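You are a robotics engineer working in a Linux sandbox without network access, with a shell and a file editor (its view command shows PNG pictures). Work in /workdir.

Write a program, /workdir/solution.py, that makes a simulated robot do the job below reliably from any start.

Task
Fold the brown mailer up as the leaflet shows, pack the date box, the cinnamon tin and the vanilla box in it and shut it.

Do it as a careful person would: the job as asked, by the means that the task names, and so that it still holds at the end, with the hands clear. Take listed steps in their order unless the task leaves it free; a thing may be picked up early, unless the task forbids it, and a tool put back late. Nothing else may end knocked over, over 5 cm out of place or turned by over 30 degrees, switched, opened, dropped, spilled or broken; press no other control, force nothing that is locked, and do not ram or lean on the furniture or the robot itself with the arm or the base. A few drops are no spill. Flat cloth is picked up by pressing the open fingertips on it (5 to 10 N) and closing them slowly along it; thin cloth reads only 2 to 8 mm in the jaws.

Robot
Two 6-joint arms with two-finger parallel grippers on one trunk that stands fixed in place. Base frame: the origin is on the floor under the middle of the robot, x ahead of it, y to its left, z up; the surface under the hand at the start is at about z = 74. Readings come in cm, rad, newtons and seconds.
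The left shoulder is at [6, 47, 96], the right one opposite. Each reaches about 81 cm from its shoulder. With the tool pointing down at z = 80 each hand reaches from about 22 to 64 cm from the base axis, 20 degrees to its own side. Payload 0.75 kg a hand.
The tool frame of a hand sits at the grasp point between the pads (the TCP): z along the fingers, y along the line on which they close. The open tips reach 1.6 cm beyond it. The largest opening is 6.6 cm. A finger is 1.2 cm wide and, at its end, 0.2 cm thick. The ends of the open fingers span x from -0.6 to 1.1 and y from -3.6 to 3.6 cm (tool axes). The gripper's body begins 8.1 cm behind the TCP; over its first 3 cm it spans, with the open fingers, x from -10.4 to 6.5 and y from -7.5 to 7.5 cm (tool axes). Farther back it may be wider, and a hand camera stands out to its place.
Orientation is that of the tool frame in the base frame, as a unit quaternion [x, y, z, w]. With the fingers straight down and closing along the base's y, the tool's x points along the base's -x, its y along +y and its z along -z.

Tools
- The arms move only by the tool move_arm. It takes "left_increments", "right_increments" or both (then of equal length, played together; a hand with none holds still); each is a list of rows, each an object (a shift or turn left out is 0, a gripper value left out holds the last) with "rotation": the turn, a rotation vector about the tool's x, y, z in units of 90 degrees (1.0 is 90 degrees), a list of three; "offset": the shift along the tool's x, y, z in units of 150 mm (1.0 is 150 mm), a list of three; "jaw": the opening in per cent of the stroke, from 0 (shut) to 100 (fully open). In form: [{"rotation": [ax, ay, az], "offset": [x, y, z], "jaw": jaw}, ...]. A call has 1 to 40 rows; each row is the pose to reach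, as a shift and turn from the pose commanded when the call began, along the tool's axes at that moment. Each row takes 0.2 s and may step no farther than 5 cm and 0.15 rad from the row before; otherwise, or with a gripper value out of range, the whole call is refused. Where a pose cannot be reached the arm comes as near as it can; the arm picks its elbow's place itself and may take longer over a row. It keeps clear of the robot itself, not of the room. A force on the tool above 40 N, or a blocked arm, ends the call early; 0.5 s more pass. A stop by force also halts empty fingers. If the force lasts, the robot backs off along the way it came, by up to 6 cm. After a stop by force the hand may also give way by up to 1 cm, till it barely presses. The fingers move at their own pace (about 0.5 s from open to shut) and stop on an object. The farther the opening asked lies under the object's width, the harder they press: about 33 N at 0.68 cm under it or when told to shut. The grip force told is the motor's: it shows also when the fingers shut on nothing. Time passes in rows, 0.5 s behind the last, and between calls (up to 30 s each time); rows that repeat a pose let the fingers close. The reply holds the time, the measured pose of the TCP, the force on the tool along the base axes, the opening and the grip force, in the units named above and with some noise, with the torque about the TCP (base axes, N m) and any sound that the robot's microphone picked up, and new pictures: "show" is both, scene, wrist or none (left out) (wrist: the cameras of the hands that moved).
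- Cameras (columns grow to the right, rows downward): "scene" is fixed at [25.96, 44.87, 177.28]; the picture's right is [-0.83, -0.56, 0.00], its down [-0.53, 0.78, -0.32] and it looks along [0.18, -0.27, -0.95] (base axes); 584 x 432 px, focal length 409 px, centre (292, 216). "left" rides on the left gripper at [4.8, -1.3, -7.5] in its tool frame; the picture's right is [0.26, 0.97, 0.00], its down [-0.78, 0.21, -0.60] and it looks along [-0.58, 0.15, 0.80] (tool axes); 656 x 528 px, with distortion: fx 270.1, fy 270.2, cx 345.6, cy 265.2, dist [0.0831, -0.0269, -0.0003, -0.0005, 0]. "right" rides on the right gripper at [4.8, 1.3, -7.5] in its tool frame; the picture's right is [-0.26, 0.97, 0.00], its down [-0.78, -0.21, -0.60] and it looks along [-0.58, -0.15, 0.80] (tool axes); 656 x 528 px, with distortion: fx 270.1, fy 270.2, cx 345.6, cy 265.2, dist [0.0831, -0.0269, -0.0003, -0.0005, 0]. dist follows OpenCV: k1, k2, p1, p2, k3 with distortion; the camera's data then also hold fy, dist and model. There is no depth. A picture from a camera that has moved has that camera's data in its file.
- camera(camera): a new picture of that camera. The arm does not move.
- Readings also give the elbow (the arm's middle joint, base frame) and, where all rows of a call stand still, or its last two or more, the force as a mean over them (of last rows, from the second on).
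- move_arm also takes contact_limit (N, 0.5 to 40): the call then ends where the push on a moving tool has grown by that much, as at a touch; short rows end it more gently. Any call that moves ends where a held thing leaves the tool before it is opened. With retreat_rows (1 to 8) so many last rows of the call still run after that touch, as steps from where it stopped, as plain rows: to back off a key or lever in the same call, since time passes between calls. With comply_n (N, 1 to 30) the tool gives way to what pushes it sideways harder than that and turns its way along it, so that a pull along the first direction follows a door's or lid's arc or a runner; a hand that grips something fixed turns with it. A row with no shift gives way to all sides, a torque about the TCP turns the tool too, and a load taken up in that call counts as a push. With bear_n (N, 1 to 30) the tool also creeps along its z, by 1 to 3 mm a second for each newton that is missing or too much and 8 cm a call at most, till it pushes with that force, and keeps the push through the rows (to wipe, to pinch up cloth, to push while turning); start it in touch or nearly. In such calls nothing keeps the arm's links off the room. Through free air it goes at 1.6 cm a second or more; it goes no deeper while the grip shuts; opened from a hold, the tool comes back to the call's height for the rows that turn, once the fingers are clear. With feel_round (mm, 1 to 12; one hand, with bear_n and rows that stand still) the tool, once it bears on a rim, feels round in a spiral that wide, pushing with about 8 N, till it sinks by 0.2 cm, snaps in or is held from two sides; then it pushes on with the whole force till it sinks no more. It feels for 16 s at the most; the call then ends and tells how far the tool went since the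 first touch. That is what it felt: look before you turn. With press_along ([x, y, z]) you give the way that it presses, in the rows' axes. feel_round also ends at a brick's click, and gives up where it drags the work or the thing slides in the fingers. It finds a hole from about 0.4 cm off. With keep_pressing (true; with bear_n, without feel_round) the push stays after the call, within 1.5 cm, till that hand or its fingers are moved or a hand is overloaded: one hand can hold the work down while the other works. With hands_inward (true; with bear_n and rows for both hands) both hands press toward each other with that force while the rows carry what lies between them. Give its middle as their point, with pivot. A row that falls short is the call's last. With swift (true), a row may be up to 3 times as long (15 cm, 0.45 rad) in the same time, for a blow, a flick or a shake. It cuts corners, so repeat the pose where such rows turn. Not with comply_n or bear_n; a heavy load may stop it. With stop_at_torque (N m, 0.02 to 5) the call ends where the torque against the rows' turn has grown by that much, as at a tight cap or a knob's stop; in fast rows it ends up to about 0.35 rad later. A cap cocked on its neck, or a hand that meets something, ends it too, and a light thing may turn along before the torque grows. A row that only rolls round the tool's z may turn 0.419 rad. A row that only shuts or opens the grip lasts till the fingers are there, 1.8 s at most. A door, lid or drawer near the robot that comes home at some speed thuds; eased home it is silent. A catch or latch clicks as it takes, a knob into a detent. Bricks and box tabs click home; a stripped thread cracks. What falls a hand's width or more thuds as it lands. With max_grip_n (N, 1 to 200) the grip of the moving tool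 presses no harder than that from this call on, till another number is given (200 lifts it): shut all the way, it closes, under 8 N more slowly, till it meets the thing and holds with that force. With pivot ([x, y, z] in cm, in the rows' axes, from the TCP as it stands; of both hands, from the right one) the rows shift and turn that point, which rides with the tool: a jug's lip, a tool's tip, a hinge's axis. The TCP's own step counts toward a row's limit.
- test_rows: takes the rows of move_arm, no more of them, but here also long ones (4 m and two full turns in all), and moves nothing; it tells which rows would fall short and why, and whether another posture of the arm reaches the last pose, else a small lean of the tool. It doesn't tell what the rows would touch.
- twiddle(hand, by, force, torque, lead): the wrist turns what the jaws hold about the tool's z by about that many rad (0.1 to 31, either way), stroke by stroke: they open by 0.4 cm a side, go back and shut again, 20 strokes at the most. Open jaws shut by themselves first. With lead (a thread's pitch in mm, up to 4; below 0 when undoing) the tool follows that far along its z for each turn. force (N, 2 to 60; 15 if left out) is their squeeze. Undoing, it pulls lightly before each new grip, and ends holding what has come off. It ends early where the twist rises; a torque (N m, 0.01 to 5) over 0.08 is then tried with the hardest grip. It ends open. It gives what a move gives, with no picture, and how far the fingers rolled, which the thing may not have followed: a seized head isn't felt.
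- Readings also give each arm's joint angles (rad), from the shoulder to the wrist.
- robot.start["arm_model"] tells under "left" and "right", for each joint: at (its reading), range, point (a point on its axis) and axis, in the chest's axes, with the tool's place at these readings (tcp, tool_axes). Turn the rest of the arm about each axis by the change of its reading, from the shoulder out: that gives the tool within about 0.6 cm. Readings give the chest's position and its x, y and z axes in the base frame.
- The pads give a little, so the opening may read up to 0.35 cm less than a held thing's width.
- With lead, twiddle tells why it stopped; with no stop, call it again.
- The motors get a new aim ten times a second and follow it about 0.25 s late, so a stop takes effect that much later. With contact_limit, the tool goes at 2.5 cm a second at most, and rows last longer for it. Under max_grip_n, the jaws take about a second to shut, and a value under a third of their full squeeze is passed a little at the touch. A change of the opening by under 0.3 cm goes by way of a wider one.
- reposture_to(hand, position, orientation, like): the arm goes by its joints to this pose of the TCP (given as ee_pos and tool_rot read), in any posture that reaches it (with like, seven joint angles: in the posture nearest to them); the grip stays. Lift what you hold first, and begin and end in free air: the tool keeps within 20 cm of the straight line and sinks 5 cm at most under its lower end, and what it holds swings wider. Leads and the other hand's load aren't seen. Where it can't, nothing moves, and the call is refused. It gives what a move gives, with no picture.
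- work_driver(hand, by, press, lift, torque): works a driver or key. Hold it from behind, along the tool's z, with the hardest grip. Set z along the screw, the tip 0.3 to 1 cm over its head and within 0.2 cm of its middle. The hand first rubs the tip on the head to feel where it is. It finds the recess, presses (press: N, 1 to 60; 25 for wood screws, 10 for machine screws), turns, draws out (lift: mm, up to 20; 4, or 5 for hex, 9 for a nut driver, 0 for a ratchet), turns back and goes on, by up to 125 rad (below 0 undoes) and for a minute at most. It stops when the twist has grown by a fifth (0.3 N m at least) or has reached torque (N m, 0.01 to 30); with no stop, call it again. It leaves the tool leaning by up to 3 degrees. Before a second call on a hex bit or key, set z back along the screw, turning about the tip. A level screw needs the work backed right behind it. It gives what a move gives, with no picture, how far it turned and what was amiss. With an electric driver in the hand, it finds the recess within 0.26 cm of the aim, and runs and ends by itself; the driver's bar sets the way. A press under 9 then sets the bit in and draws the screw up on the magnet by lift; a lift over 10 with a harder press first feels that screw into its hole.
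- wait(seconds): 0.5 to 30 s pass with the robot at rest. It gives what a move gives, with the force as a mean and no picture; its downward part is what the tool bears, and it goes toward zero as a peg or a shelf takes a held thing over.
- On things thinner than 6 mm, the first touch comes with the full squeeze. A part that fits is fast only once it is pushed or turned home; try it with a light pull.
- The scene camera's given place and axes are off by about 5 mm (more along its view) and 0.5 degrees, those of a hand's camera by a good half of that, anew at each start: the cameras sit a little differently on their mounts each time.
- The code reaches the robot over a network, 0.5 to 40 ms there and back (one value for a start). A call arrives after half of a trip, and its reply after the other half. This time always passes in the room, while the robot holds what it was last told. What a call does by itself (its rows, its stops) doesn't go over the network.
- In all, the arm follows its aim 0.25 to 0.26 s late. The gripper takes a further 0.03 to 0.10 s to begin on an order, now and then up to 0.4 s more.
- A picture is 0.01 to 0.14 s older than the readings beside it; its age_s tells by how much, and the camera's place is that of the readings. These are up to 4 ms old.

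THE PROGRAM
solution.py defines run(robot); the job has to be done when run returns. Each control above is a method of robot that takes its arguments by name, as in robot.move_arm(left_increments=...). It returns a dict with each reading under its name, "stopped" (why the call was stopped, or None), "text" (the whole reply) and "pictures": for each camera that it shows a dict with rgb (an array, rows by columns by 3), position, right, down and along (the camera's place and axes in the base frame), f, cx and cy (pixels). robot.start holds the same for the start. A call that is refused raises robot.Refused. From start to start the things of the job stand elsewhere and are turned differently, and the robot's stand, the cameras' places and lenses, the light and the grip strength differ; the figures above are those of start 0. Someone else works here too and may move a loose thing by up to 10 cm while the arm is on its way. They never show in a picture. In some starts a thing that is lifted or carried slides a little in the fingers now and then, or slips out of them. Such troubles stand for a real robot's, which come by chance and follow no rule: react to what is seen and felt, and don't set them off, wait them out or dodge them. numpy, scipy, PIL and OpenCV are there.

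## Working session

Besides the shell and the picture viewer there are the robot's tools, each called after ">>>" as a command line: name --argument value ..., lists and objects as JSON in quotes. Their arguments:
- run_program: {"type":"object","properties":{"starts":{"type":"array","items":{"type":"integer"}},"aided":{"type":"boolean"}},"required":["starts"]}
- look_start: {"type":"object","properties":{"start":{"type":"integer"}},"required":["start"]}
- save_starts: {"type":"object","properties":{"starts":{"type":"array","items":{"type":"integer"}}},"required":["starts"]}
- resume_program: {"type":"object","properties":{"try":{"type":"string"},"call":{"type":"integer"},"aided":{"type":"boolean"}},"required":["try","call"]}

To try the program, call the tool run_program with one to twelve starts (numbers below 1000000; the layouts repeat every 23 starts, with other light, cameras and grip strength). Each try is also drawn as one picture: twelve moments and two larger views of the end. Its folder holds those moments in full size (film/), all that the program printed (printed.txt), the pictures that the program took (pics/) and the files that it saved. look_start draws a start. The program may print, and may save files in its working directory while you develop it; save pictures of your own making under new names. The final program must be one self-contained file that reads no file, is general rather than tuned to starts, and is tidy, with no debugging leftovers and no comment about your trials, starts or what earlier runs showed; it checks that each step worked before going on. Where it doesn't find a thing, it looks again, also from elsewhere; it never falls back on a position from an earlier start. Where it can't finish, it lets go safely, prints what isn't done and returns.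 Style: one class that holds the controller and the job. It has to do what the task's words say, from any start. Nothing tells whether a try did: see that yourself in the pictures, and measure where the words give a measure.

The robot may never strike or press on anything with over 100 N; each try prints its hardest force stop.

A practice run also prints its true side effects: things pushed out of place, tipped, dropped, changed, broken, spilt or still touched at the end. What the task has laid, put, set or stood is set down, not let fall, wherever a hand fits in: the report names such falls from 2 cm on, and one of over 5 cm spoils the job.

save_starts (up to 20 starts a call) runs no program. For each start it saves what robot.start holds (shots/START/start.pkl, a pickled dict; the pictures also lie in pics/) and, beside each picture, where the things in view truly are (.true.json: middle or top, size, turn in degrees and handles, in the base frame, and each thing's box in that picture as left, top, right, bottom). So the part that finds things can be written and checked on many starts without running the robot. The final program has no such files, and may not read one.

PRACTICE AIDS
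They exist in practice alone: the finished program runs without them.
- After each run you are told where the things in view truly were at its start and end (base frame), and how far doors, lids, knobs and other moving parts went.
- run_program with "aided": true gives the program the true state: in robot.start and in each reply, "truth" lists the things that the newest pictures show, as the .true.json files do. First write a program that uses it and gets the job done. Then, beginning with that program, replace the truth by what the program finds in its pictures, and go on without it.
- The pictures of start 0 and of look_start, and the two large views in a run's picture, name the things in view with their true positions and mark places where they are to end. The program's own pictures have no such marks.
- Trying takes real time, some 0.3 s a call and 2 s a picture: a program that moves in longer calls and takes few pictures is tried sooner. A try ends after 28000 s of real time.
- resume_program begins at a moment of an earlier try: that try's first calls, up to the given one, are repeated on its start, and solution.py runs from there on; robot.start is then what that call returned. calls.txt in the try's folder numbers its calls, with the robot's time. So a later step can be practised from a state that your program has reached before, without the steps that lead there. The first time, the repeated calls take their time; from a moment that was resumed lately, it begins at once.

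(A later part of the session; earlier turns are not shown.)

View /workdir/dev/m0.png

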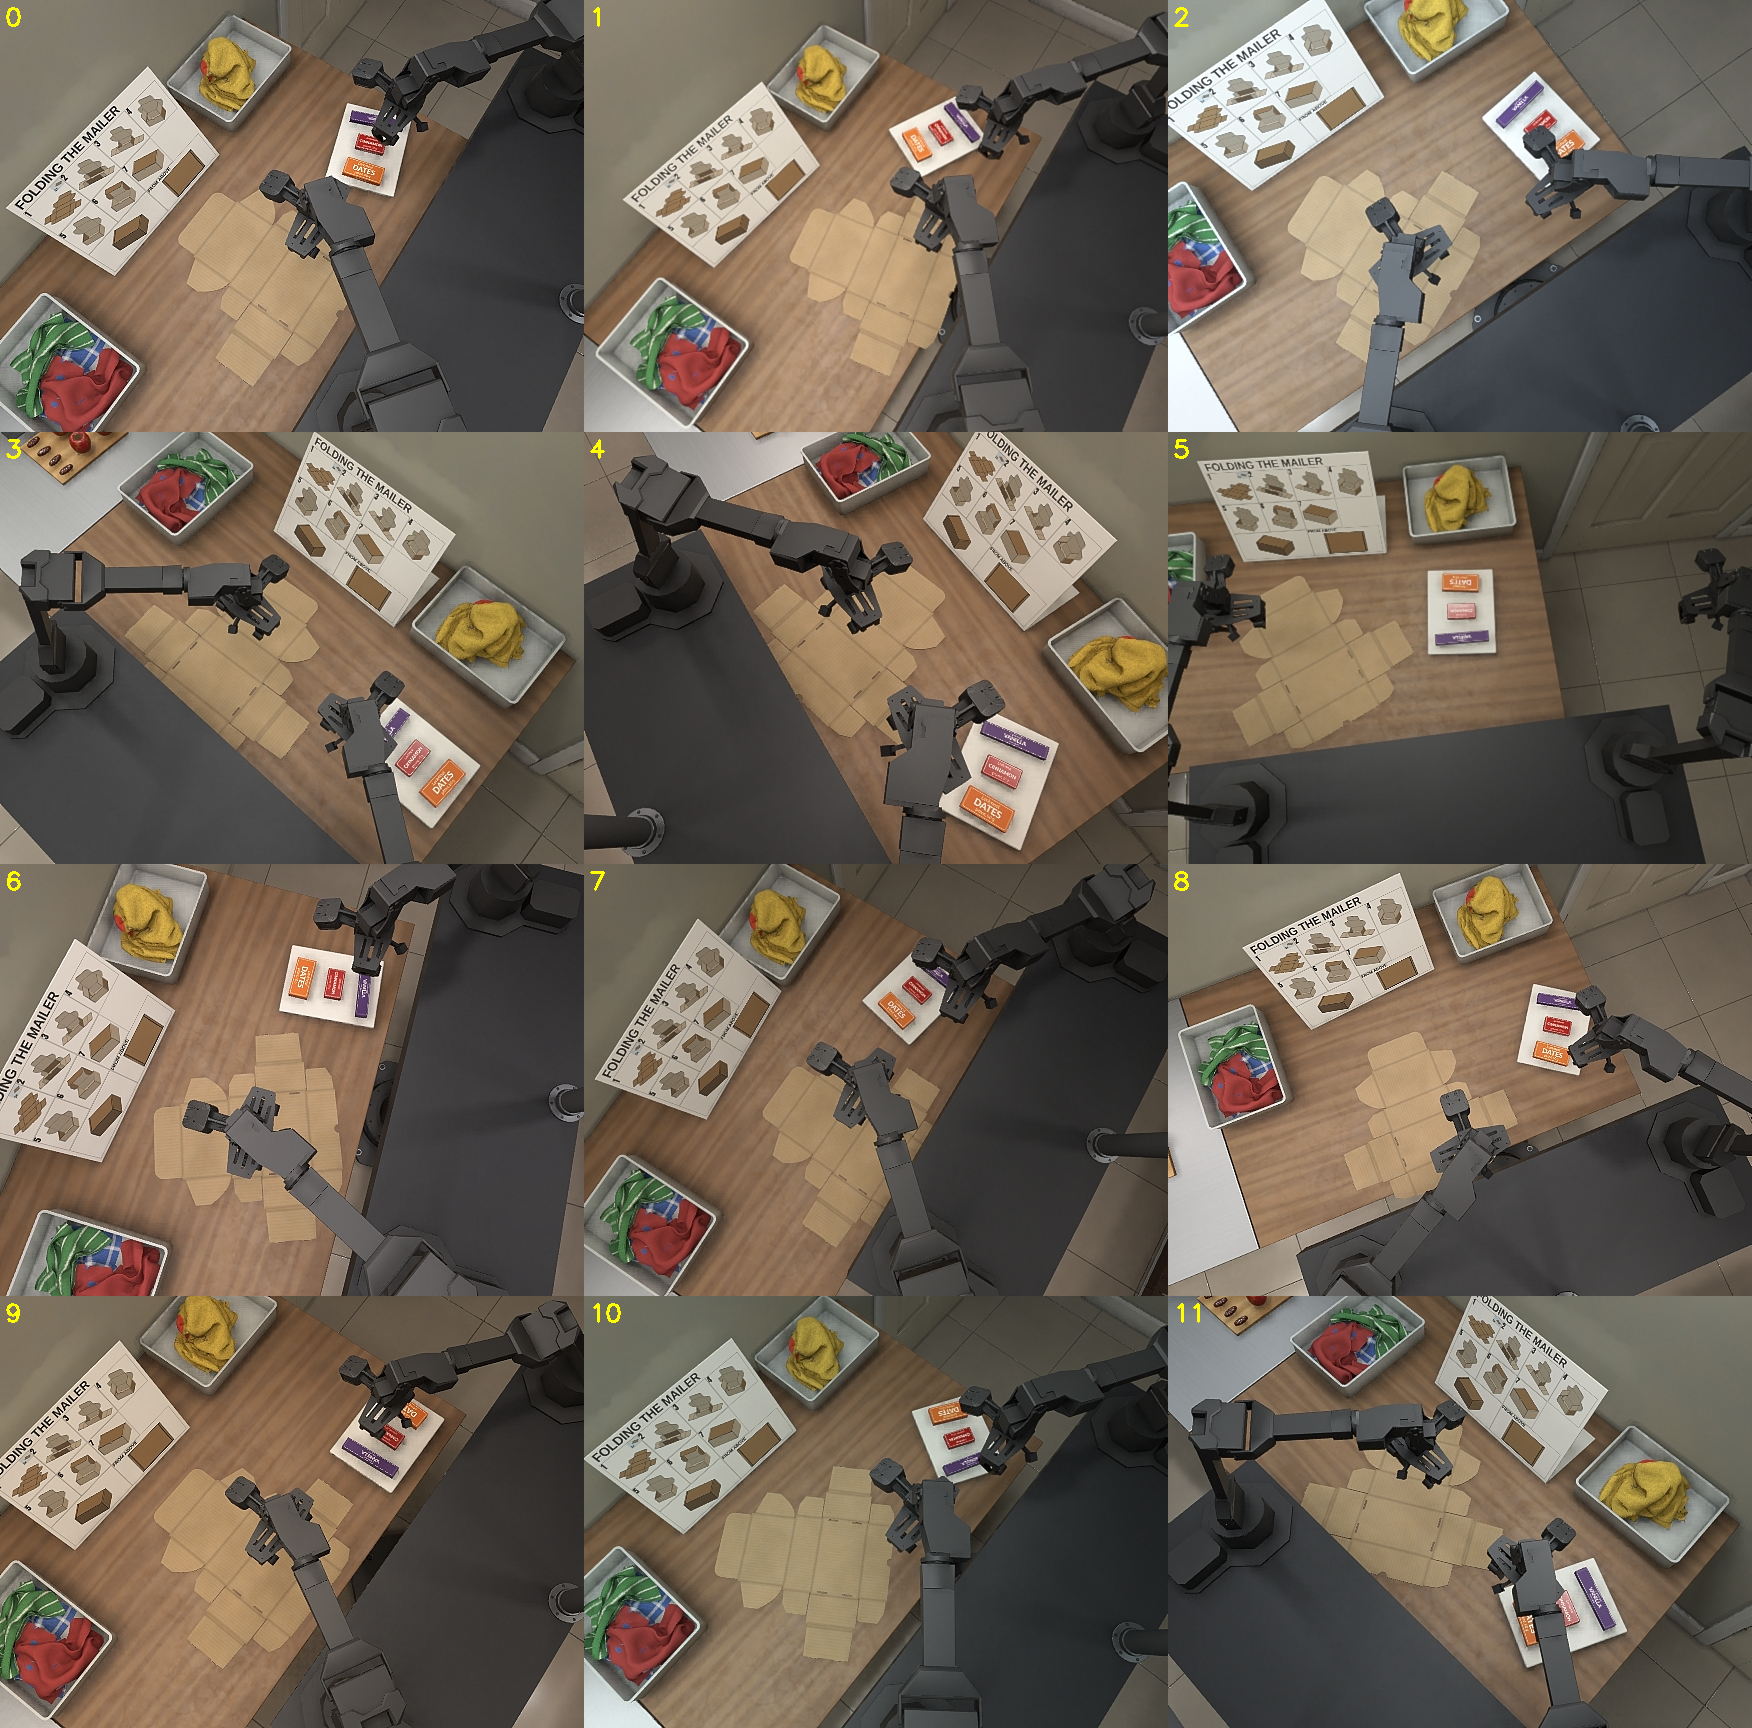

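View /workdir/dev/m1.png

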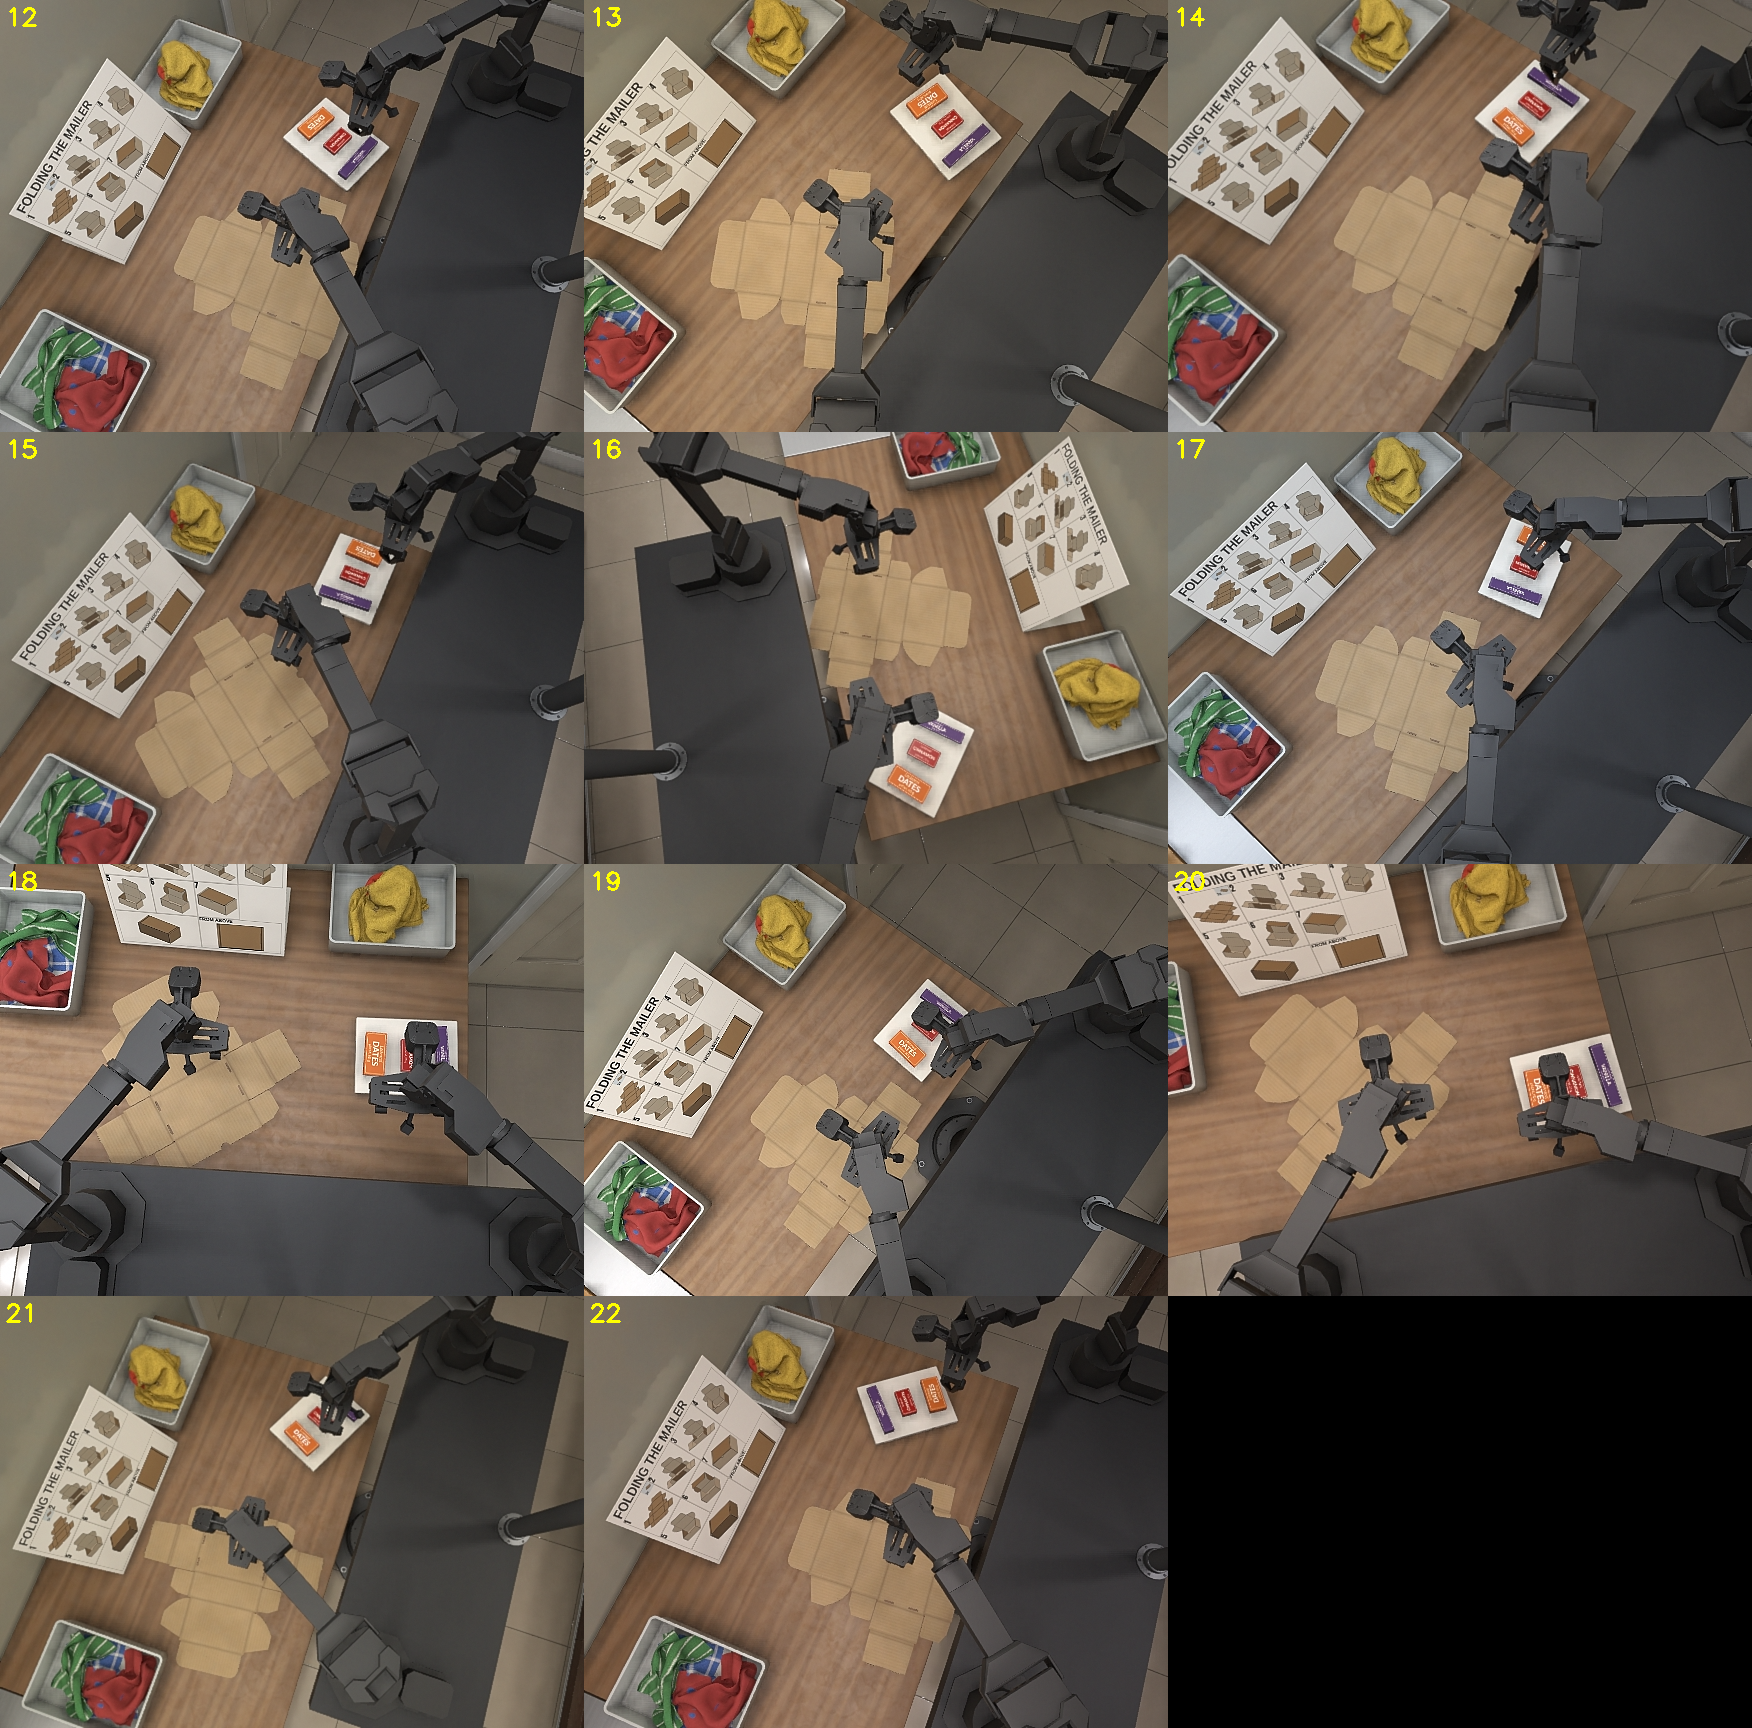

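View /workdir/dev/z0.png

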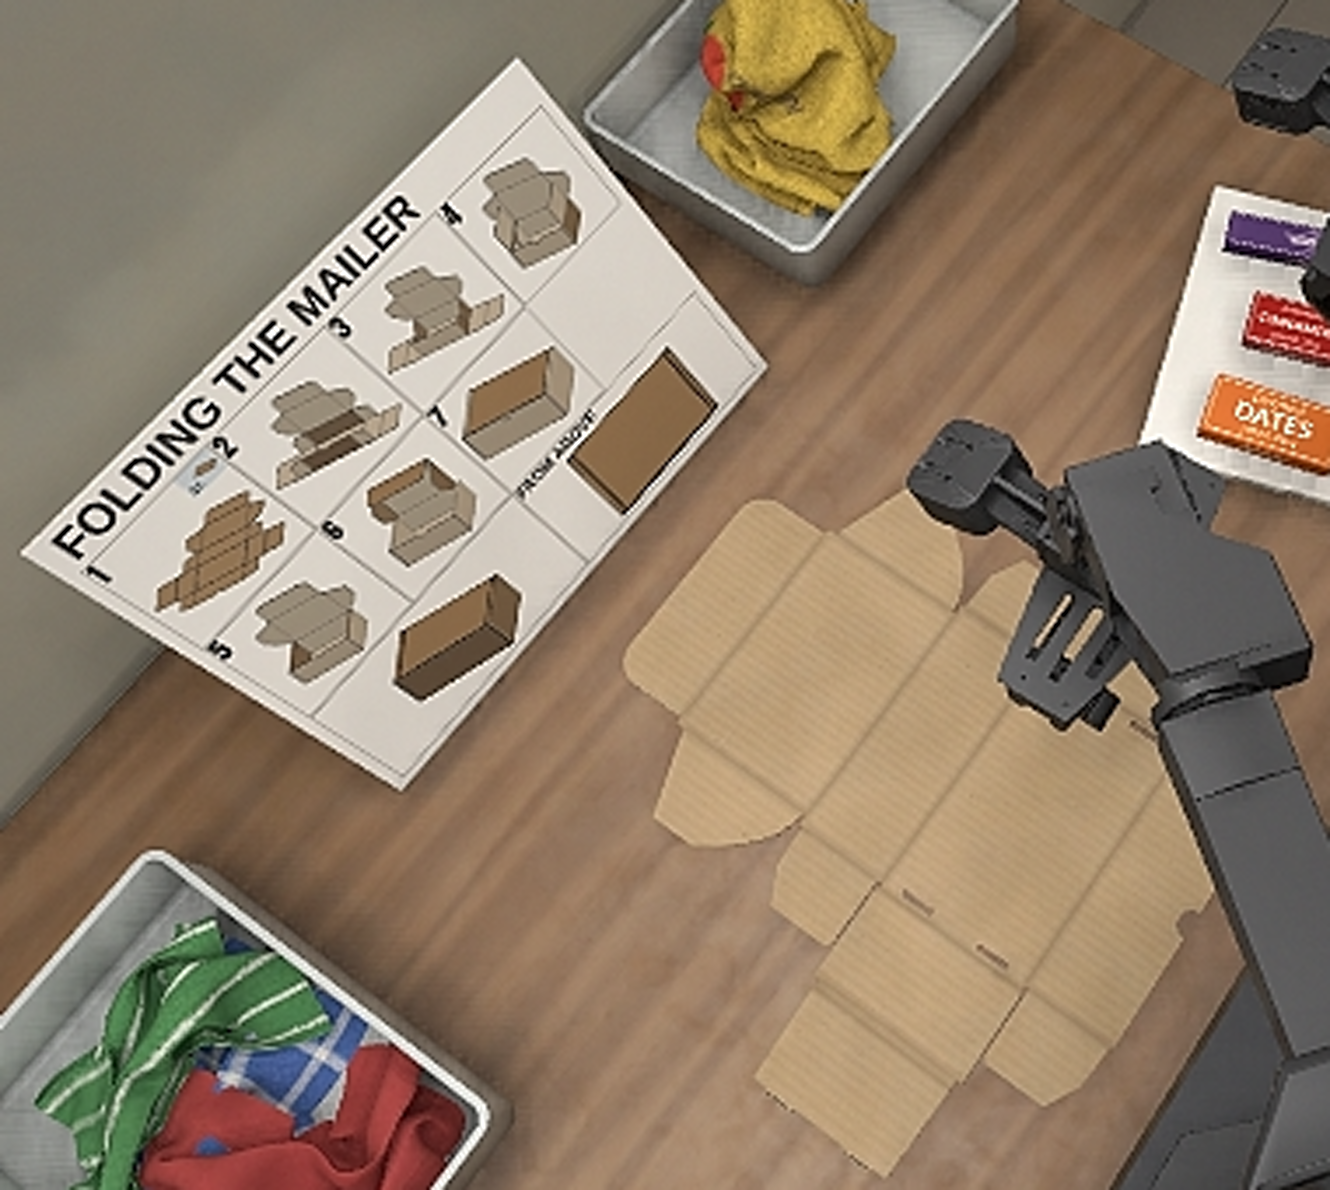

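```bash
cd /workdir && cat > dev/c.py <<'E'
import pickle, json, numpy as np
from collections import defaultdict
D=defaultdict(list)
for i in range(23):
    T={}
    for c in ['scene','left','right']:
        for t in json.load(open(f'shots/{i}/pics/000_{c}.true.json'))['things']: T[t['name']]=t
    m=T['brown mailer']; 
    P=np.array(T['brown mailer lid']['pivot'])-m['centre'] if 'brown mailer lid' in T else None
    a=np.radians(m['yaw'])
    if P is not None: a=np.arctan2(P[1],P[0])-np.pi/2
    R=np.array([[np.cos(a),-np.sin(a),0],[np.sin(a),np.cos(a),0],[0,0,1]])
    s=pickle.load(open(f'shots/{i}/start.pkl','rb'))
    print(i,m['centre'],m['yaw'],round(np.degrees(a),1),s['left_ee_pos'],s['right_ee_pos'],s['pictures']['scene']['position'],s['pictures']['scene']['f'],s['pictures']['scene']['rgb'].shape,s['pictures']['left']['f'],s['pictures']['left']['rgb'].shape, s['arm_model']['left']['point'][1])
    for n,t in T.items():
        if 'pivot' in t:
            D[n].append(np.r_[R.T@(np.array(t['centre'])-m['centre']),R.T@(np.array(t['pivot'])-m['centre']),R.T@t['axis'],t['now'],t['shut_open'], R.T@(np.array(t['handles'][0])-m['centre']) if 'handles' in t else [0,0,0]])
np.set_printoptions(precision=2,suppress=True,linewidth=200)
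for n,v in sorted(D.items()): print(n.ljust(32),len(v),np.mean(v,0))
E
python3 dev/c.py
```

```text
0 [35.3, 30.4, 74.1] -91.0 -90.8 [34.71, 23.3, 100.38] [34.77, -5.32, 101.07] [ 25.96  44.87 177.28] 409.3 (432, 584, 3) 270.1 (528, 656, 3) [6.0, 47.0, 0.0]
1 [34.6, 19.7, 74.1] -80.0 -80.0 [32.72, 13.44, 104.18] [32.81, -12.98, 100.58] [ 30.41  39.88 180.01] 386.5 (432, 584, 3) 270.1 (528, 656, 3) [6.0, 47.0, 0.0]
2 [39.7, 22.7, 74.1] -66.0 -66.0 [37.75, 17.74, 99.26] [33.23, -11.78, 98.16] [ 32.31  11.39 184.82] 435.9 (432, 584, 3) 270.1 (528, 656, 3) [6.0, 47.0, 0.0]
3 [27.9, 23.3, 74.1] -86.0 -86.6 [37.3, 18.8, 98.54] [32.43, -13.92, 100.85] [  5.94 -21.63 213.4 ] 593.5 (432, 584, 3) 270.1 (528, 656, 3) [6.0, 47.0, 0.0]
4 [30.7, 14.4, 74.1] -74.0 -74.5 [33.85, 10.29, 102.71] [30.47, -17.94, 107.27] [ 19.17 -24.8  178.39] 452.8 (432, 584, 3) 270.1 (528, 656, 3) [6.0, 47.0, 0.0]
5 [36.3, 28.6, 74.1] -66.0 -66.5 [46.07, 37.4, 101.15] [36.68, -66.02, 96.0] [ 12.    -6.59 198.42] 451.1 (432, 584, 3) 270.1 (528, 656, 3) [6.0, 47.0, 0.0]
6 [40.2, 24.0, 74.1] -69.0 -69.1 [44.17, 27.6, 99.46] [32.92, -12.61, 100.93] [ 37.16  31.63 181.2 ] 428.6 (432, 584, 3) 270.1 (528, 656, 3) [6.0, 47.0, 0.0]
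7 [27.4, 32.5, 74.1] -93.0 -92.6 [34.96, 22.97, 104.8] [28.61, -3.45, 106.95] [ 28.86  30.33 182.86] 393.4 (432, 584, 3) 270.1 (528, 656, 3) [6.0, 47.0, 0.0]
8 [32.4, 17.5, 74.1] -90.0 -90.0 [27.7, 8.26, 104.79] [38.06, -26.2, 101.59] [ 33.38   8.12 184.38] 372.3 (432, 584, 3) 270.1 (528, 656, 3) [6.0, 47.0, 0.0]
9 [38.4, 31.9, 74.1] -92.0 -92.0 [36.51, 29.31, 104.72] [34.87, -4.45, 101.41] [ 20.56  47.74 216.82] 593.5 (432, 584, 3) 270.1 (528, 656, 3) [6.0, 47.0, 0.0]
10 [44.5, 27.1, 74.1] -57.0 -57.0 [31.41, 16.27, 104.29] [28.0, -6.97, 103.55] [ 24.83  35.8  180.12] 405.7 (432, 584, 3) 270.1 (528, 656, 3) [6.0, 47.0, 0.0]
11 [32.0, 24.9, 74.1] -60.0 -60.2 [36.67, 20.07, 103.83] [33.73, -10.28, 101.23] [  3.6  -23.19 211.  ] 593.5 (432, 584, 3) 270.1 (528, 656, 3) [6.0, 47.0, 0.0]
12 [34.3, 24.9, 74.1] -87.0 -86.6 [36.75, 19.94, 97.24] [33.34, -11.38, 100.12] [ 27.88  40.68 177.78] 395.4 (432, 584, 3) 270.1 (528, 656, 3) [6.0, 47.0, 0.0]
13 [38.0, 10.7, 74.1] -59.0 -59.0 [35.17, 2.69, 99.13] [47.48, -35.12, 96.59] [ 27.64  11.09 184.59] 420.7 (432, 584, 3) 270.1 (528, 656, 3) [6.0, 47.0, 0.0]
14 [34.1, 19.9, 74.1] -79.0 -79.0 [26.53, 11.67, 107.35] [39.39, -20.37, 100.69] [ 23.69  37.52 177.69] 440.8 (432, 584, 3) 270.1 (528, 656, 3) [6.0, 47.0, 0.0]
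15 [44.4, 27.6, 74.1] -32.0 -32.0 [37.53, 18.3, 100.46] [27.55, -8.66, 107.25] [ 25.42  46.89 181.76] 419.7 (432, 584, 3) 270.1 (528, 656, 3) [6.0, 47.0, 0.0]
16 [34.4, 32.0, 74.1] -114.0 -113.5 [35.44, 32.67, 100.58] [28.35, -5.38, 104.91] [ 27.75 -10.92 181.05] 383.1 (432, 584, 3) 270.1 (528, 656, 3) [6.0, 47.0, 0.0]
17 [38.0, 22.5, 74.1] -66.0 -66.0 [33.08, 12.46, 102.86] [41.25, -20.0, 98.06] [ 31.41  20.93 185.3 ] 403.6 (432, 584, 3) 270.1 (528, 656, 3) [6.0, 47.0, 0.0]
18 [34.2, 29.3, 74.1] -57.0 -56.8 [40.6, 25.72, 101.01] [32.71, -13.21, 103.28] [ 23.03   5.97 186.17] 457.9 (432, 584, 3) 270.1 (528, 656, 3) [6.0, 47.0, 0.0]
19 [37.5, 28.7, 74.1] -90.0 -90.4 [36.65, 20.06, 102.4] [34.45, -7.42, 100.08] [ 38.62  15.46 187.42] 388.0 (432, 584, 3) 270.1 (528, 656, 3) [6.0, 47.0, 0.0]
20 [41.3, 29.7, 74.1] -54.0 -54.0 [36.11, 21.04, 101.52] [27.91, -7.3, 94.53] [ 29.06  11.22 188.32] 479.5 (432, 584, 3) 270.1 (528, 656, 3) [6.0, 47.0, 0.0]
21 [49.8, 30.7, 74.1] 6.0 6.0 [43.06, 25.16, 97.32] [34.14, -8.62, 98.92] [ 30.7   33.45 188.62] 393.3 (432, 584, 3) 270.1 (528, 656, 3) [6.0, 47.0, 0.0]
22 [33.1, 22.1, 74.1] -86.0 -85.8 [37.03, 19.34, 101.32] [40.18, -20.29, 99.33] [ 37.42  37.13 179.27] 401.4 (432, 584, 3) 270.1 (528, 656, 3) [6.0, 47.0, 0.0]
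brown mailer back wall           23 [-0.02  9.83  0.   -0.02  6.17  0.    1.    0.    0.    0.   90.    0.    0.    0.    0.  ]
brown mailer front wall          22 [ 0.02 -9.76  0.    0.01 -6.14  0.   -1.   -0.    0.    0.   90.    0.    0.    0.    0.  ]
brown mailer left back ear       13 [-12.77   9.68   0.   -10.     9.89   0.     0.     1.     0.     0.    90.     0.   -14.95   9.28   0.  ]
brown mailer left front ear      13 [-12.74  -9.71   0.    -9.97  -9.89   0.    -0.     1.     0.     0.    90.     0.   -14.92  -9.31   0.  ]
brown mailer left inner wall     3 [-21.92   0.03   0.   -18.31   0.     0.    -0.     1.     0.     0.    90.     0.   -24.74   0.04   0.  ]
brown mailer left lid wing       4 [-11.91  19.47   0.    -9.15  19.28   0.     0.     1.     0.     0.    90.     0.   -14.77  20.68   0.  ]
brown mailer left outer wall     20 [-14.01  -0.02   0.   -10.33  -0.01   0.    -0.     1.     0.     0.    90.     0.     0.     0.     0.  ]
brown mailer left wall top       10 [-17.99  -0.03   0.   -17.64   0.     0.    -0.     1.     0.     0.    90.     0.     0.     0.     0.  ]
brown mailer lid                 12 [ 0.01 19.48  0.    0.   13.48  0.    1.   -0.    0.    0.   90.    0.    0.    0.    0.  ]
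brown mailer right back ear      21 [12.74  9.69  0.    9.97  9.89  0.    0.   -1.    0.    0.   90.    0.   14.93  9.31  0.  ]
brown mailer right front ear     20 [12.77 -9.63  0.   10.01 -9.85  0.    0.   -1.    0.    0.   90.    0.   14.94 -9.24  0.  ]
brown mailer right inner wall    18 [21.91  0.05  0.   18.31  0.05  0.    0.   -1.    0.    0.   90.    0.   24.74  0.04  0.  ]
brown mailer right lid wing      10 [11.92 19.46  0.    9.18 19.31  0.    0.   -1.    0.    0.   90.    0.   14.79 20.69  0.  ]
brown mailer right outer wall    23 [14.    0.03  0.   10.32  0.02  0.    0.   -1.    0.    0.   90.    0.    0.    0.    0.  ]
brown mailer right wall top      20 [17.98  0.05  0.   17.63  0.05  0.    0.   -1.    0.    0.   90.    0.    0.    0.    0.  ]
brown mailer tuck flap           1 [-0.   28.8   0.    0.04 25.39  0.    1.   -0.    0.    0.   90.    0.   -0.   31.3   0.  ]
```

>>> look_start --start 5

```text
clock: 0.0
left_ee_pos: [46.07, 37.4, 101.15]
left_tool_rot: [0.0, 1.0, 0.002, -0.01]
left_wrist_force: [-0.4, 0.1, 0.2]
left_wrist_torque: [0.02, 0.03, 0.04]
left_width: 6.58
left_gripper_force: 0.0
left_joint angles: [0.236, 0.201, 0.0, 1.475, 0.0, 1.489, 0.234]
left_elbow: [17.48, 44.14, 124.32]
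right_ee_pos: [36.68, -66.02, 96.0]
right_tool_rot: [0.001, 1.0, 0.006, -0.012]
right_wrist_force: [0.7, -0.4, 0.0]
right_wrist_torque: [0.01, 0.01, 0.01]
right_width: 6.62
right_gripper_force: 0.0
right_joint angles: [-0.555, 0.073, 0.0, 1.819, -0.002, 1.278, -0.553]
right_elbow: [12.8, -51.45, 125.47]
chest position: [-0.0, -0.0, 96.01]
chest axes: [[1.0, 0.0, 0.0], [0.0, 1.0, 0.0], [0.0, 0.0, 1.0]]
pictures: runs/003_start5/pics/000_scene.png, runs/003_start5/pics/000_right.png, runs/003_start5/pics/000_left.png
```

```bash
cd /workdir && cat > dev/base0.py <<'E'
import numpy as np, cv2, pickle, time
from scipy.spatial.transform import Rotation as Rot, Slerp
np.set_printoptions(precision=2, suppress=True, linewidth=200)
def unit(v):
    v=np.array(v,float); return v/np.linalg.norm(v)
def frame(z,x):
    z=unit(z); x=unit(np.array(x,float)-np.dot(x,z)*z); return np.c_[x,np.cross(z,x),z]
class B:
    def __init__(s,robot):
        s.r=robot; s.last=robot.start; s.cmd={h:s.pose(h) for h in ('left','right')}; s.log=[]
    def pose(s,h): return np.array(s.last[h+'_ee_pos'],float),Rot.from_quat(s.last[h+'_tool_rot']).as_matrix()
    def go(s,step=3.0,rstep=0.12,jaw={},show=None,hold=0,**kw):
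        T={h:kw.pop(h) for h in ('left','right') if h in kw}
        n=1
        for h,(p,R) in T.items():
            p0,R0=s.cmd[h]
            n=max(n,int(np.ceil(np.linalg.norm(np.array(p)-p0)/step)),int(np.ceil(Rot.from_matrix(R0.T@R).magnitude()/rstep)))
        P={}
        for h,(p,R) in T.items():
            p0,R0=s.cmd[h]; rv=Rot.from_matrix(R0.T@R).as_rotvec()
            P[h]=[(p0+(np.array(p)-p0)*t,R0@Rot.from_rotvec(rv*t).as_matrix()) for t in list(np.arange(1,n+1)/n)+[1]*hold]
        return s.play(P,jaw,show,**kw)
    def play(s,P,jaw={},show=None,**kw):
        n=len(next(iter(P.values())))
        for a in range(0,n,40):
            args={}
            for h,L in P.items():
                p0,R0=s.cmd[h]; rows=[]
                for p,R in L[a:a+40]:
                    row={'offset':(R0.T@(p-p0)/15).tolist(),'rotation':(Rot.from_matrix(R0.T@R).as_rotvec()/(np.pi/2)).tolist()}
                    if h in jaw: row['jaw']=jaw[h]
                    rows.append(row)
                args[h+'_increments']=rows; s.cmd[h]=L[a:a+40][-1]
            if show and a+40>=n: args['show']=show
            s.last=s.r.move_arm(**args,**kw); s.log.append(s.last)
            for h in P:
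                p,R=s.pose(h)
                print(len(s.log),h,'cmd',s.cmd[h][0],'err',p-s.cmd[h][0],np.degrees(Rot.from_matrix(R@s.cmd[h][1].T).as_rotvec()),'F',s.last[h+'_wrist_force'],'w',s.last[h+'_width'],s.last['stopped'])
        return s.last
    def save(s): pickle.dump(s.log,open('log.pkl','wb'))
E
cat dev/base0.py > solution.py; cat >> solution.py <<'E'
def run(robot):
    b=B(robot)
    D=frame([0,0,-1],[-1,0,0])
    print([m for m in dir(robot) if not m.startswith('_')])
    r=b.go(left=([35,60,100],D),right=([35,-35,100],D),show='both'); print(r['text']); print(r.keys()); print(r.get('truth'))
    r=b.go(left=([55,30,92],frame([0.45,0,-1],[-1,0,0])),show='both')
    r=b.go(left=([62,30,96],frame([0.6,0,-1],[-1,0,0])),show='both')
    r=b.go(left=([42,30,100],frame([-0.5,0,-1],[-1,0,0])),show='both')
    r=b.go(left=([35,30,88],frame([-0.5,0,-1],[-1,0,0])),show='both')
    r=b.go(left=([35,45,88],frame([-0.5,0,-1],[-1,0,0])),show='both')
    r=b.go(left=([35,15,88],frame([-0.5,0,-1],[-1,0,0])),show='both')
    r=b.go(left=([50,30,90],frame([-0.5,0,-1],[-1,0,0])),show='both')
    r=b.go(left=([35,10,95],frame([0,-1,-0.2],[0,0,1])),right=([33,-8,93],frame([0,1,-0.6],[0,0,1])),show='both')
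    b.save()
E
```

```text
(no output)
```

>>> run_program --starts '[0]' --aided true

```text
start 0: the program ran to its end; ended at 22 s after 9 calls; force stops 0; side effects: none; picture: runs/004_start0/film.png
truly, at the start (base frame, cm): brown mailer middle [35.3, 30.4, 74.1], turned -91.0 degrees; date box middle [36.7, -4.6, 76.4], turned -166.0 degrees; brown mailer inside top [35.7, 30.4, 74.3], turned -91.0 degrees; cinnamon tin middle [39.3, -12.7, 76.4], turned -162.0 degrees; vanilla box middle [41.6, -20.0, 76.4], turned -159.0 degrees; brown mailer right outer wall middle [35.2, 16.4, 74.1], turned to 0.0 degrees (shut 90.0, open 0.0); goods board middle [39.1, -12.2, 74.8], turned -162.0 degrees; brown mailer right front ear middle [25.5, 17.8, 74.1], turned to -0.0 degrees (shut 90.0, open 0.0); brown mailer right wall top middle [35.1, 12.4, 74.1], turned to 0.0 degrees (shut 90.0, open 0.0); brown mailer front wall middle [25.6, 30.5, 74.1], turned to 0.0 degrees (shut 90.0, open 0.0); brown mailer right back ear middle [44.8, 17.5, 74.1], turned to 0.0 degrees (shut 90.0, open 0.0); brown mailer back wall middle [45.2, 30.3, 74.1], turned to -0.0 degrees (shut 90.0, open 0.0); brown mailer right inner wall middle [35.1, 8.5, 74.1], turned to 0.0 degrees (shut 90.0, open 0.0); brown mailer right lid wing middle [54.6, 18.2, 74.1], turned to 0.0 degrees (shut 90.0, open 0.0); brown mailer left outer wall middle [35.5, 44.4, 74.1], turned to 0.0 degrees (shut 90.0, open 0.0); brown mailer lid middle [54.8, 30.1, 74.1], turned to -0.0 degrees (shut 90.0, open 0.0)
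truly, at the end (base frame, cm): brown mailer middle [35.3, 30.4, 74.1], turned -91.0 degrees; date box middle [36.7, -4.6, 76.4], turned -166.0 degrees; brown mailer inside top [35.7, 30.4, 74.3], turned -91.0 degrees; cinnamon tin middle [39.3, -12.7, 76.4], turned -162.0 degrees; vanilla box middle [41.6, -20.0, 76.4], turned -159.0 degrees; goods board middle [39.1, -12.2, 74.8], turned -162.0 degrees; brown mailer right inner wall middle [35.1, 8.5, 74.1], turned to 0.0 degrees (shut 90.0, open 0.0); brown mailer right wall top middle [35.1, 12.4, 74.1], turned to 0.0 degrees (shut 90.0, open 0.0); brown mailer right outer wall middle [35.2, 16.4, 74.1], turned to 0.0 degrees (shut 90.0, open 0.0); brown mailer right back ear middle [44.8, 17.5, 74.1], turned to 0.0 degrees (shut 90.0, open 0.0); brown mailer right front ear middle [25.5, 17.8, 74.1], turned to -0.0 degrees (shut 90.0, open 0.0); brown mailer right lid wing middle [54.6, 18.2, 74.1], turned to 0.0 degrees (shut 90.0, open 0.0); brown mailer back wall middle [45.2, 30.3, 74.1], turned to -0.0 degrees (shut 90.0, open 0.0); brown mailer front wall middle [25.6, 30.5, 74.1], turned to 0.0 degrees (shut 90.0, open 0.0); brown mailer lid middle [54.8, 30.1, 74.1], turned to -0.0 degrees (shut 90.0, open 0.0); brown mailer left back ear middle [45.2, 43.0, 74.1], turned to 0.0 degrees (shut 90.0, open 0.0)
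truly, parts that move: brown mailer right outer wall turns from 90 (shut) to 0 (open) degrees: 0 at the start, 0 to 0 on the way, 0 at the end; brown mailer right front ear turns from 90 (shut) to 0 (open) degrees: -0 at the start, -0 to -0 on the way, -0 at the end; brown mailer right wall top turns from 90 (shut) to 0 (open) degrees: 0 at the start, 0 to 0 on the way, 0 at the end; brown mailer front wall turns from 90 (shut) to 0 (open) degrees: 0 at the start, 0 to 0 on the way, 0 at the end; brown mailer right back ear turns from 90 (shut) to 0 (open) degrees: 0 at the start, 0 to 0 on the way, 0 at the end; brown mailer back wall turns from 90 (shut) to 0 (open) degrees: -0 at the start, -0 to -0 on the way, -0 at the end; brown mailer right inner wall turns from 90 (shut) to 0 (open) degrees: 0 at the start, 0 to 0 on the way, 0 at the end; brown mailer right lid wing turns from 90 (shut) to 0 (open) degrees: 0 at the start, 0 to 0 on the way, 0 at the end
, 44.4, 74.1], 'moves': 'turns', 'axis': [1.0, -0.01, 0.0], 'pivot': [35.5, 40.7, 74.1], 'now': 0.0, 'shut_open': [90.0, 0.0]}, {'name': 'brown mailer left front ear', 'centre': [25.8, 43.3, 74.1], 'handles': [[26.3, 45.4, 74.1]], 'moves': 'turns', 'axis': [1.0, -0.01, 0.0], 'pivot': [25.6, 40.5, 74.1], 'now': -0.0, 'shut_open': [90.0, 0.0]}, {'name': 'brown mailer left back ear', 'centre': [45.2, 43.0, 74.1], 'handles': [[44.8, 45.2, 74.1]], 'moves': 'turns', 'axis': [1.0, -0.01, 0.0], 'pivot': [45.3, 40.3, 74.1], 'now': 0.0, 'shut_open': [90.0, 0.0]}, {'name': 'goods board', 'centre': [39.1, -12.2, 74.8], 'size': [19.0, 25.0, 1.6], 'yaw': -162.0, 'tilt': 0, 'foot_top_z': [74.0, 75.6]}, {'name': 'brown mailer left lid wing', 'centre': [54.9, 42.1, 74.1], 'handles': [[56.2, 44.9, 74.1]], 'moves': 'turns', 'axis':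 [1.0, -0.01, 0.0], 'pivot': [54.7, 39.3, 74.1], 'now': 0.0, 'shut_open': [90.0, 0.0]}, {'name': 'red napkin', 'centre': [60.3, 76.2, 77.5], 'corners': [[53.7, 74.2, 75.9], [60.5, 66.5, 77.6], [73.0, 76.3, 76.3], [58.5, 87.1, 75.4]], 'top_z': 81.6}, {'name': 'brown mailer front wall', 'centre': [25.6, 30.5, 74.1], 'moves': 'turns', 'axis': [0.01, 1.0, 0.0], 'pivot': [29.2, 30.5, 74.1], 'now': 0.0, 'shut_open': [90.0, 0.0]}, {'name': 'brown mailer back wall', 'centre': [45.2, 30.3, 74.1], 'moves': 'turns', 'axis': [-0.01, -1.0, 0.0], 'pivot': [41.5, 30.3, 74.1], 'now': -0.0, 'shut_open': [90.0, 0.0]}, {'name': 'blue tea towel', 'centre': [65.7, 79.4, 75.9], 'corners': [[54.4, 84.1, 74.7], [65.2, 67.4, 74.5], [81.0, 72.9, 74.6], [65.7, 87.2, 76.5]], 'top_z': 80.2}]
2 left cmd [55. 30. 92.] err [-0.22  0.05 -0.23] [-0.06  0.69 -0.25] F [-1.8, 1.4, -0.6] w 6.61 None
3 left cmd [62. 30. 96.] err [-0.4  -0.17 -0.11] [-0.36  0.69  0.02] F [-3.9, 1.1, -0.1] w 6.61 None
4 left cmd [ 42.  30. 100.] err [ 0.43 -0.02 -0.58] [-0.05  0.03 -0.22] F [3.2, -1.4, -0.1] w 6.61 None
5 left cmd [35. 30. 88.] err [ 0.18 -0.13 -0.12] [0.08 0.62 0.33] F [3.2, 0.2, -0.9] w 6.61 None
6 left cmd [35. 45. 88.] err [ 0.01 -0.4  -0.11] [-0.67  0.37  0.16] F [2.5, -0.1, -0.7] w 6.61 None
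7 left cmd [35. 15. 88.] err [ 0.21  0.1  -0.06] [-0.08 -0.08 -0.33] F [-2.6, 2.6, 0.1] w 6.61 None
8 left cmd [50. 30. 90.] err [-0.37 -0.07 -0.12] [-0.31  0.37  0.19] F [-4.8, 1.4, -0.2] w 6.61 None
9 left cmd [35. 10. 95.] err [ 0.35 -0.18 -0.32] [ 0.46  0.18 -0.04] F [2.5, -1.2, -1.4] w 6.61 None
9 right cmd [33. -8. 93.] err [0.27 0.03 0.66] [ 0.81 -0.75 -0.15] F [0.2, 0.3, 2.1] w 6.6 None
```

```bash
cd /workdir && ls runs/004_start0 runs/004_start0/pics | head -90 | tr '\n' ' '; head -c 2500 runs/004_start0/printed.txt; cat runs/004_start0/calls.txt | cut -c1-200
```

```text
runs/004_start0: calls.txt film film.png log.pkl pics printed.txt solution.py  runs/004_start0/pics: 000_left.json 000_left.png 000_right.json 000_right.png 000_scene.json 000_scene.png 001_left.json 001_left.png 001_right.json 001_right.png 001_scene.json 001_scene.png 002_left.json 002_left.png 002_scene.json 002_scene.png 003_left.json 003_left.png 003_scene.json 003_scene.png 004_left.json 004_left.png 004_scene.json 004_scene.png 005_left.json 005_left.png 005_scene.json 005_scene.png 006_left.json 006_left.png 006_scene.json 006_scene.png 007_left.json 007_left.png 007_scene.json 007_scene.png 008_left.json 008_left.png 008_scene.json 008_scene.png 009_left.json 009_left.png 009_right.json 009_right.png 009_scene.json 009_scene.png ['Refused', 'start']
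1 left cmd [ 35.  60. 100.] err [-0.2  -0.32 -0.7 ] [-1.03  0.34  0.11] F [-1.9, -1.3, -0.5] w 6.61 None
1 right cmd [ 35. -35. 100.] err [-0.02 -0.02 -0.06] [ 0.57  0.46 -0.23] F [3.2, 1.6, 1.3] w 6.6 None
clock: 3.2
left_ee_pos: [34.8, 59.68, 99.3]
left_tool_rot: [-0.001, 1.0, -0.009, -0.003]
left_wrist_force: [-1.9, -1.3, -0.5]
left_wrist_torque: [0.0, 0.04, 0.02]
left_width: 6.61
left_gripper_force: 0.0
left_joint angles: [-0.422, -0.112, 0.0, 1.923, 0.014, 1.342, -0.426]
left_elbow: [8.25, 48.21, 126.42]
right_ee_pos: [34.98, -35.02, 99.94]
right_tool_rot: [0.002, 1.0, 0.005, -0.004]
right_wrist_force: [3.2, 1.6, 1.3]
right_wrist_torque: [-0.03, 0.03, -0.01]
right_width: 6.6
right_gripper_force: 0.0
right_joint angles: [0.384, -0.124, 0.0, 1.916, 0.012, 1.354, 0.384]
right_elbow: [8.0, -46.11, 126.34]
left joints allow a turn about the tool's z of: [2.618, -3.491]
right joints allow a turn about the tool's z of: [2.618, -3.316]
chest position: [0.01, -0.02, 96.02]
chest axes: [[1.0, 0.0, 0.0], [0.0, 1.0, 0.0], [0.0, 0.0, 1.0]]
dict_keys(['stopped', 'text', 'clock', 'left_ee_pos', 'left_tool_rot', 'left_wrist_force', 'left_wrist_torque', 'left_width', 'left_gripper_force', 'left_joint angles', 'left_elbow', 'right_ee_pos', 'right_tool_rot', 'right_wrist_force', 'right_wrist_torque', 'right_width', 'right_gripper_force', 'right_joint angles', 'right_elbow', "left joints allow a turn about the tool's z of", "right joints allow a turn about the tool's z of", 'chest position', 'chest axes', 'truth', 'pictures'])
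[{'name': 'brown mailer', 'centre': [35.3, 30.4, 74.1], 'size': [20.6, 12.3, 0.3], 'yaw': -91.0, 'tilt': 0, 'foot_top_z': [74.0, 74.3]}, {'name': 'date box', 'centre': [36.7, -4.6, 76.4], 'size': [10.5, 5.0, 1.7], 'yaw': -166.0, 'tilt': 0, 'foot_top_z': [75.6, 77.3]}, {'name': 'brown mailer inside', 'top': [35.7, 30.4, 74.3], 'size': [16.2, 9.6], 'yaw': -91.0}, {'name': 'cinnamon tin', 'centre': [39.3, -12.7, 76.4], 'size': [8.0, 4.5, 1.6], 'yaw': -162.0, 'tilt': 0, 'foot_top_z': [75.6, 77.2]}, {'name': 'vanilla box', 'centre': [41.6, -20.0, 76.4], 'size': [15.0, 3.0, 1.6], 'yaw': -159.0, 'tilt': 0, 'foot_top_z': [75.6, 77.2]}, {'name': 'brown mailer left inner wall', 'centre': [35.6, 52.3, 74.1], 'handles': [[35.7, 55.1, 74.1]], 'moves': 'turns', 'axis': [1.0, -0.01, 0.0], 'pivot': [35.6, 48.7, 74.1], 'now': 0.0, 'shut_open': [90.0, 0.0]}, {'name': 'brown mailer left wall top', 'centre': [35.6, 48.4, 74.1], 'moves': 'turns', '1 3.2 s move_arm
2 6.3 s move_arm
3 7.5 s move_arm
4 9.8 s move_arm
5 11.4 s move_arm
6 12.9 s move_arm
7 15.5 s move_arm
8 17.9 s move_arm
9 21.8 s move_arm
```

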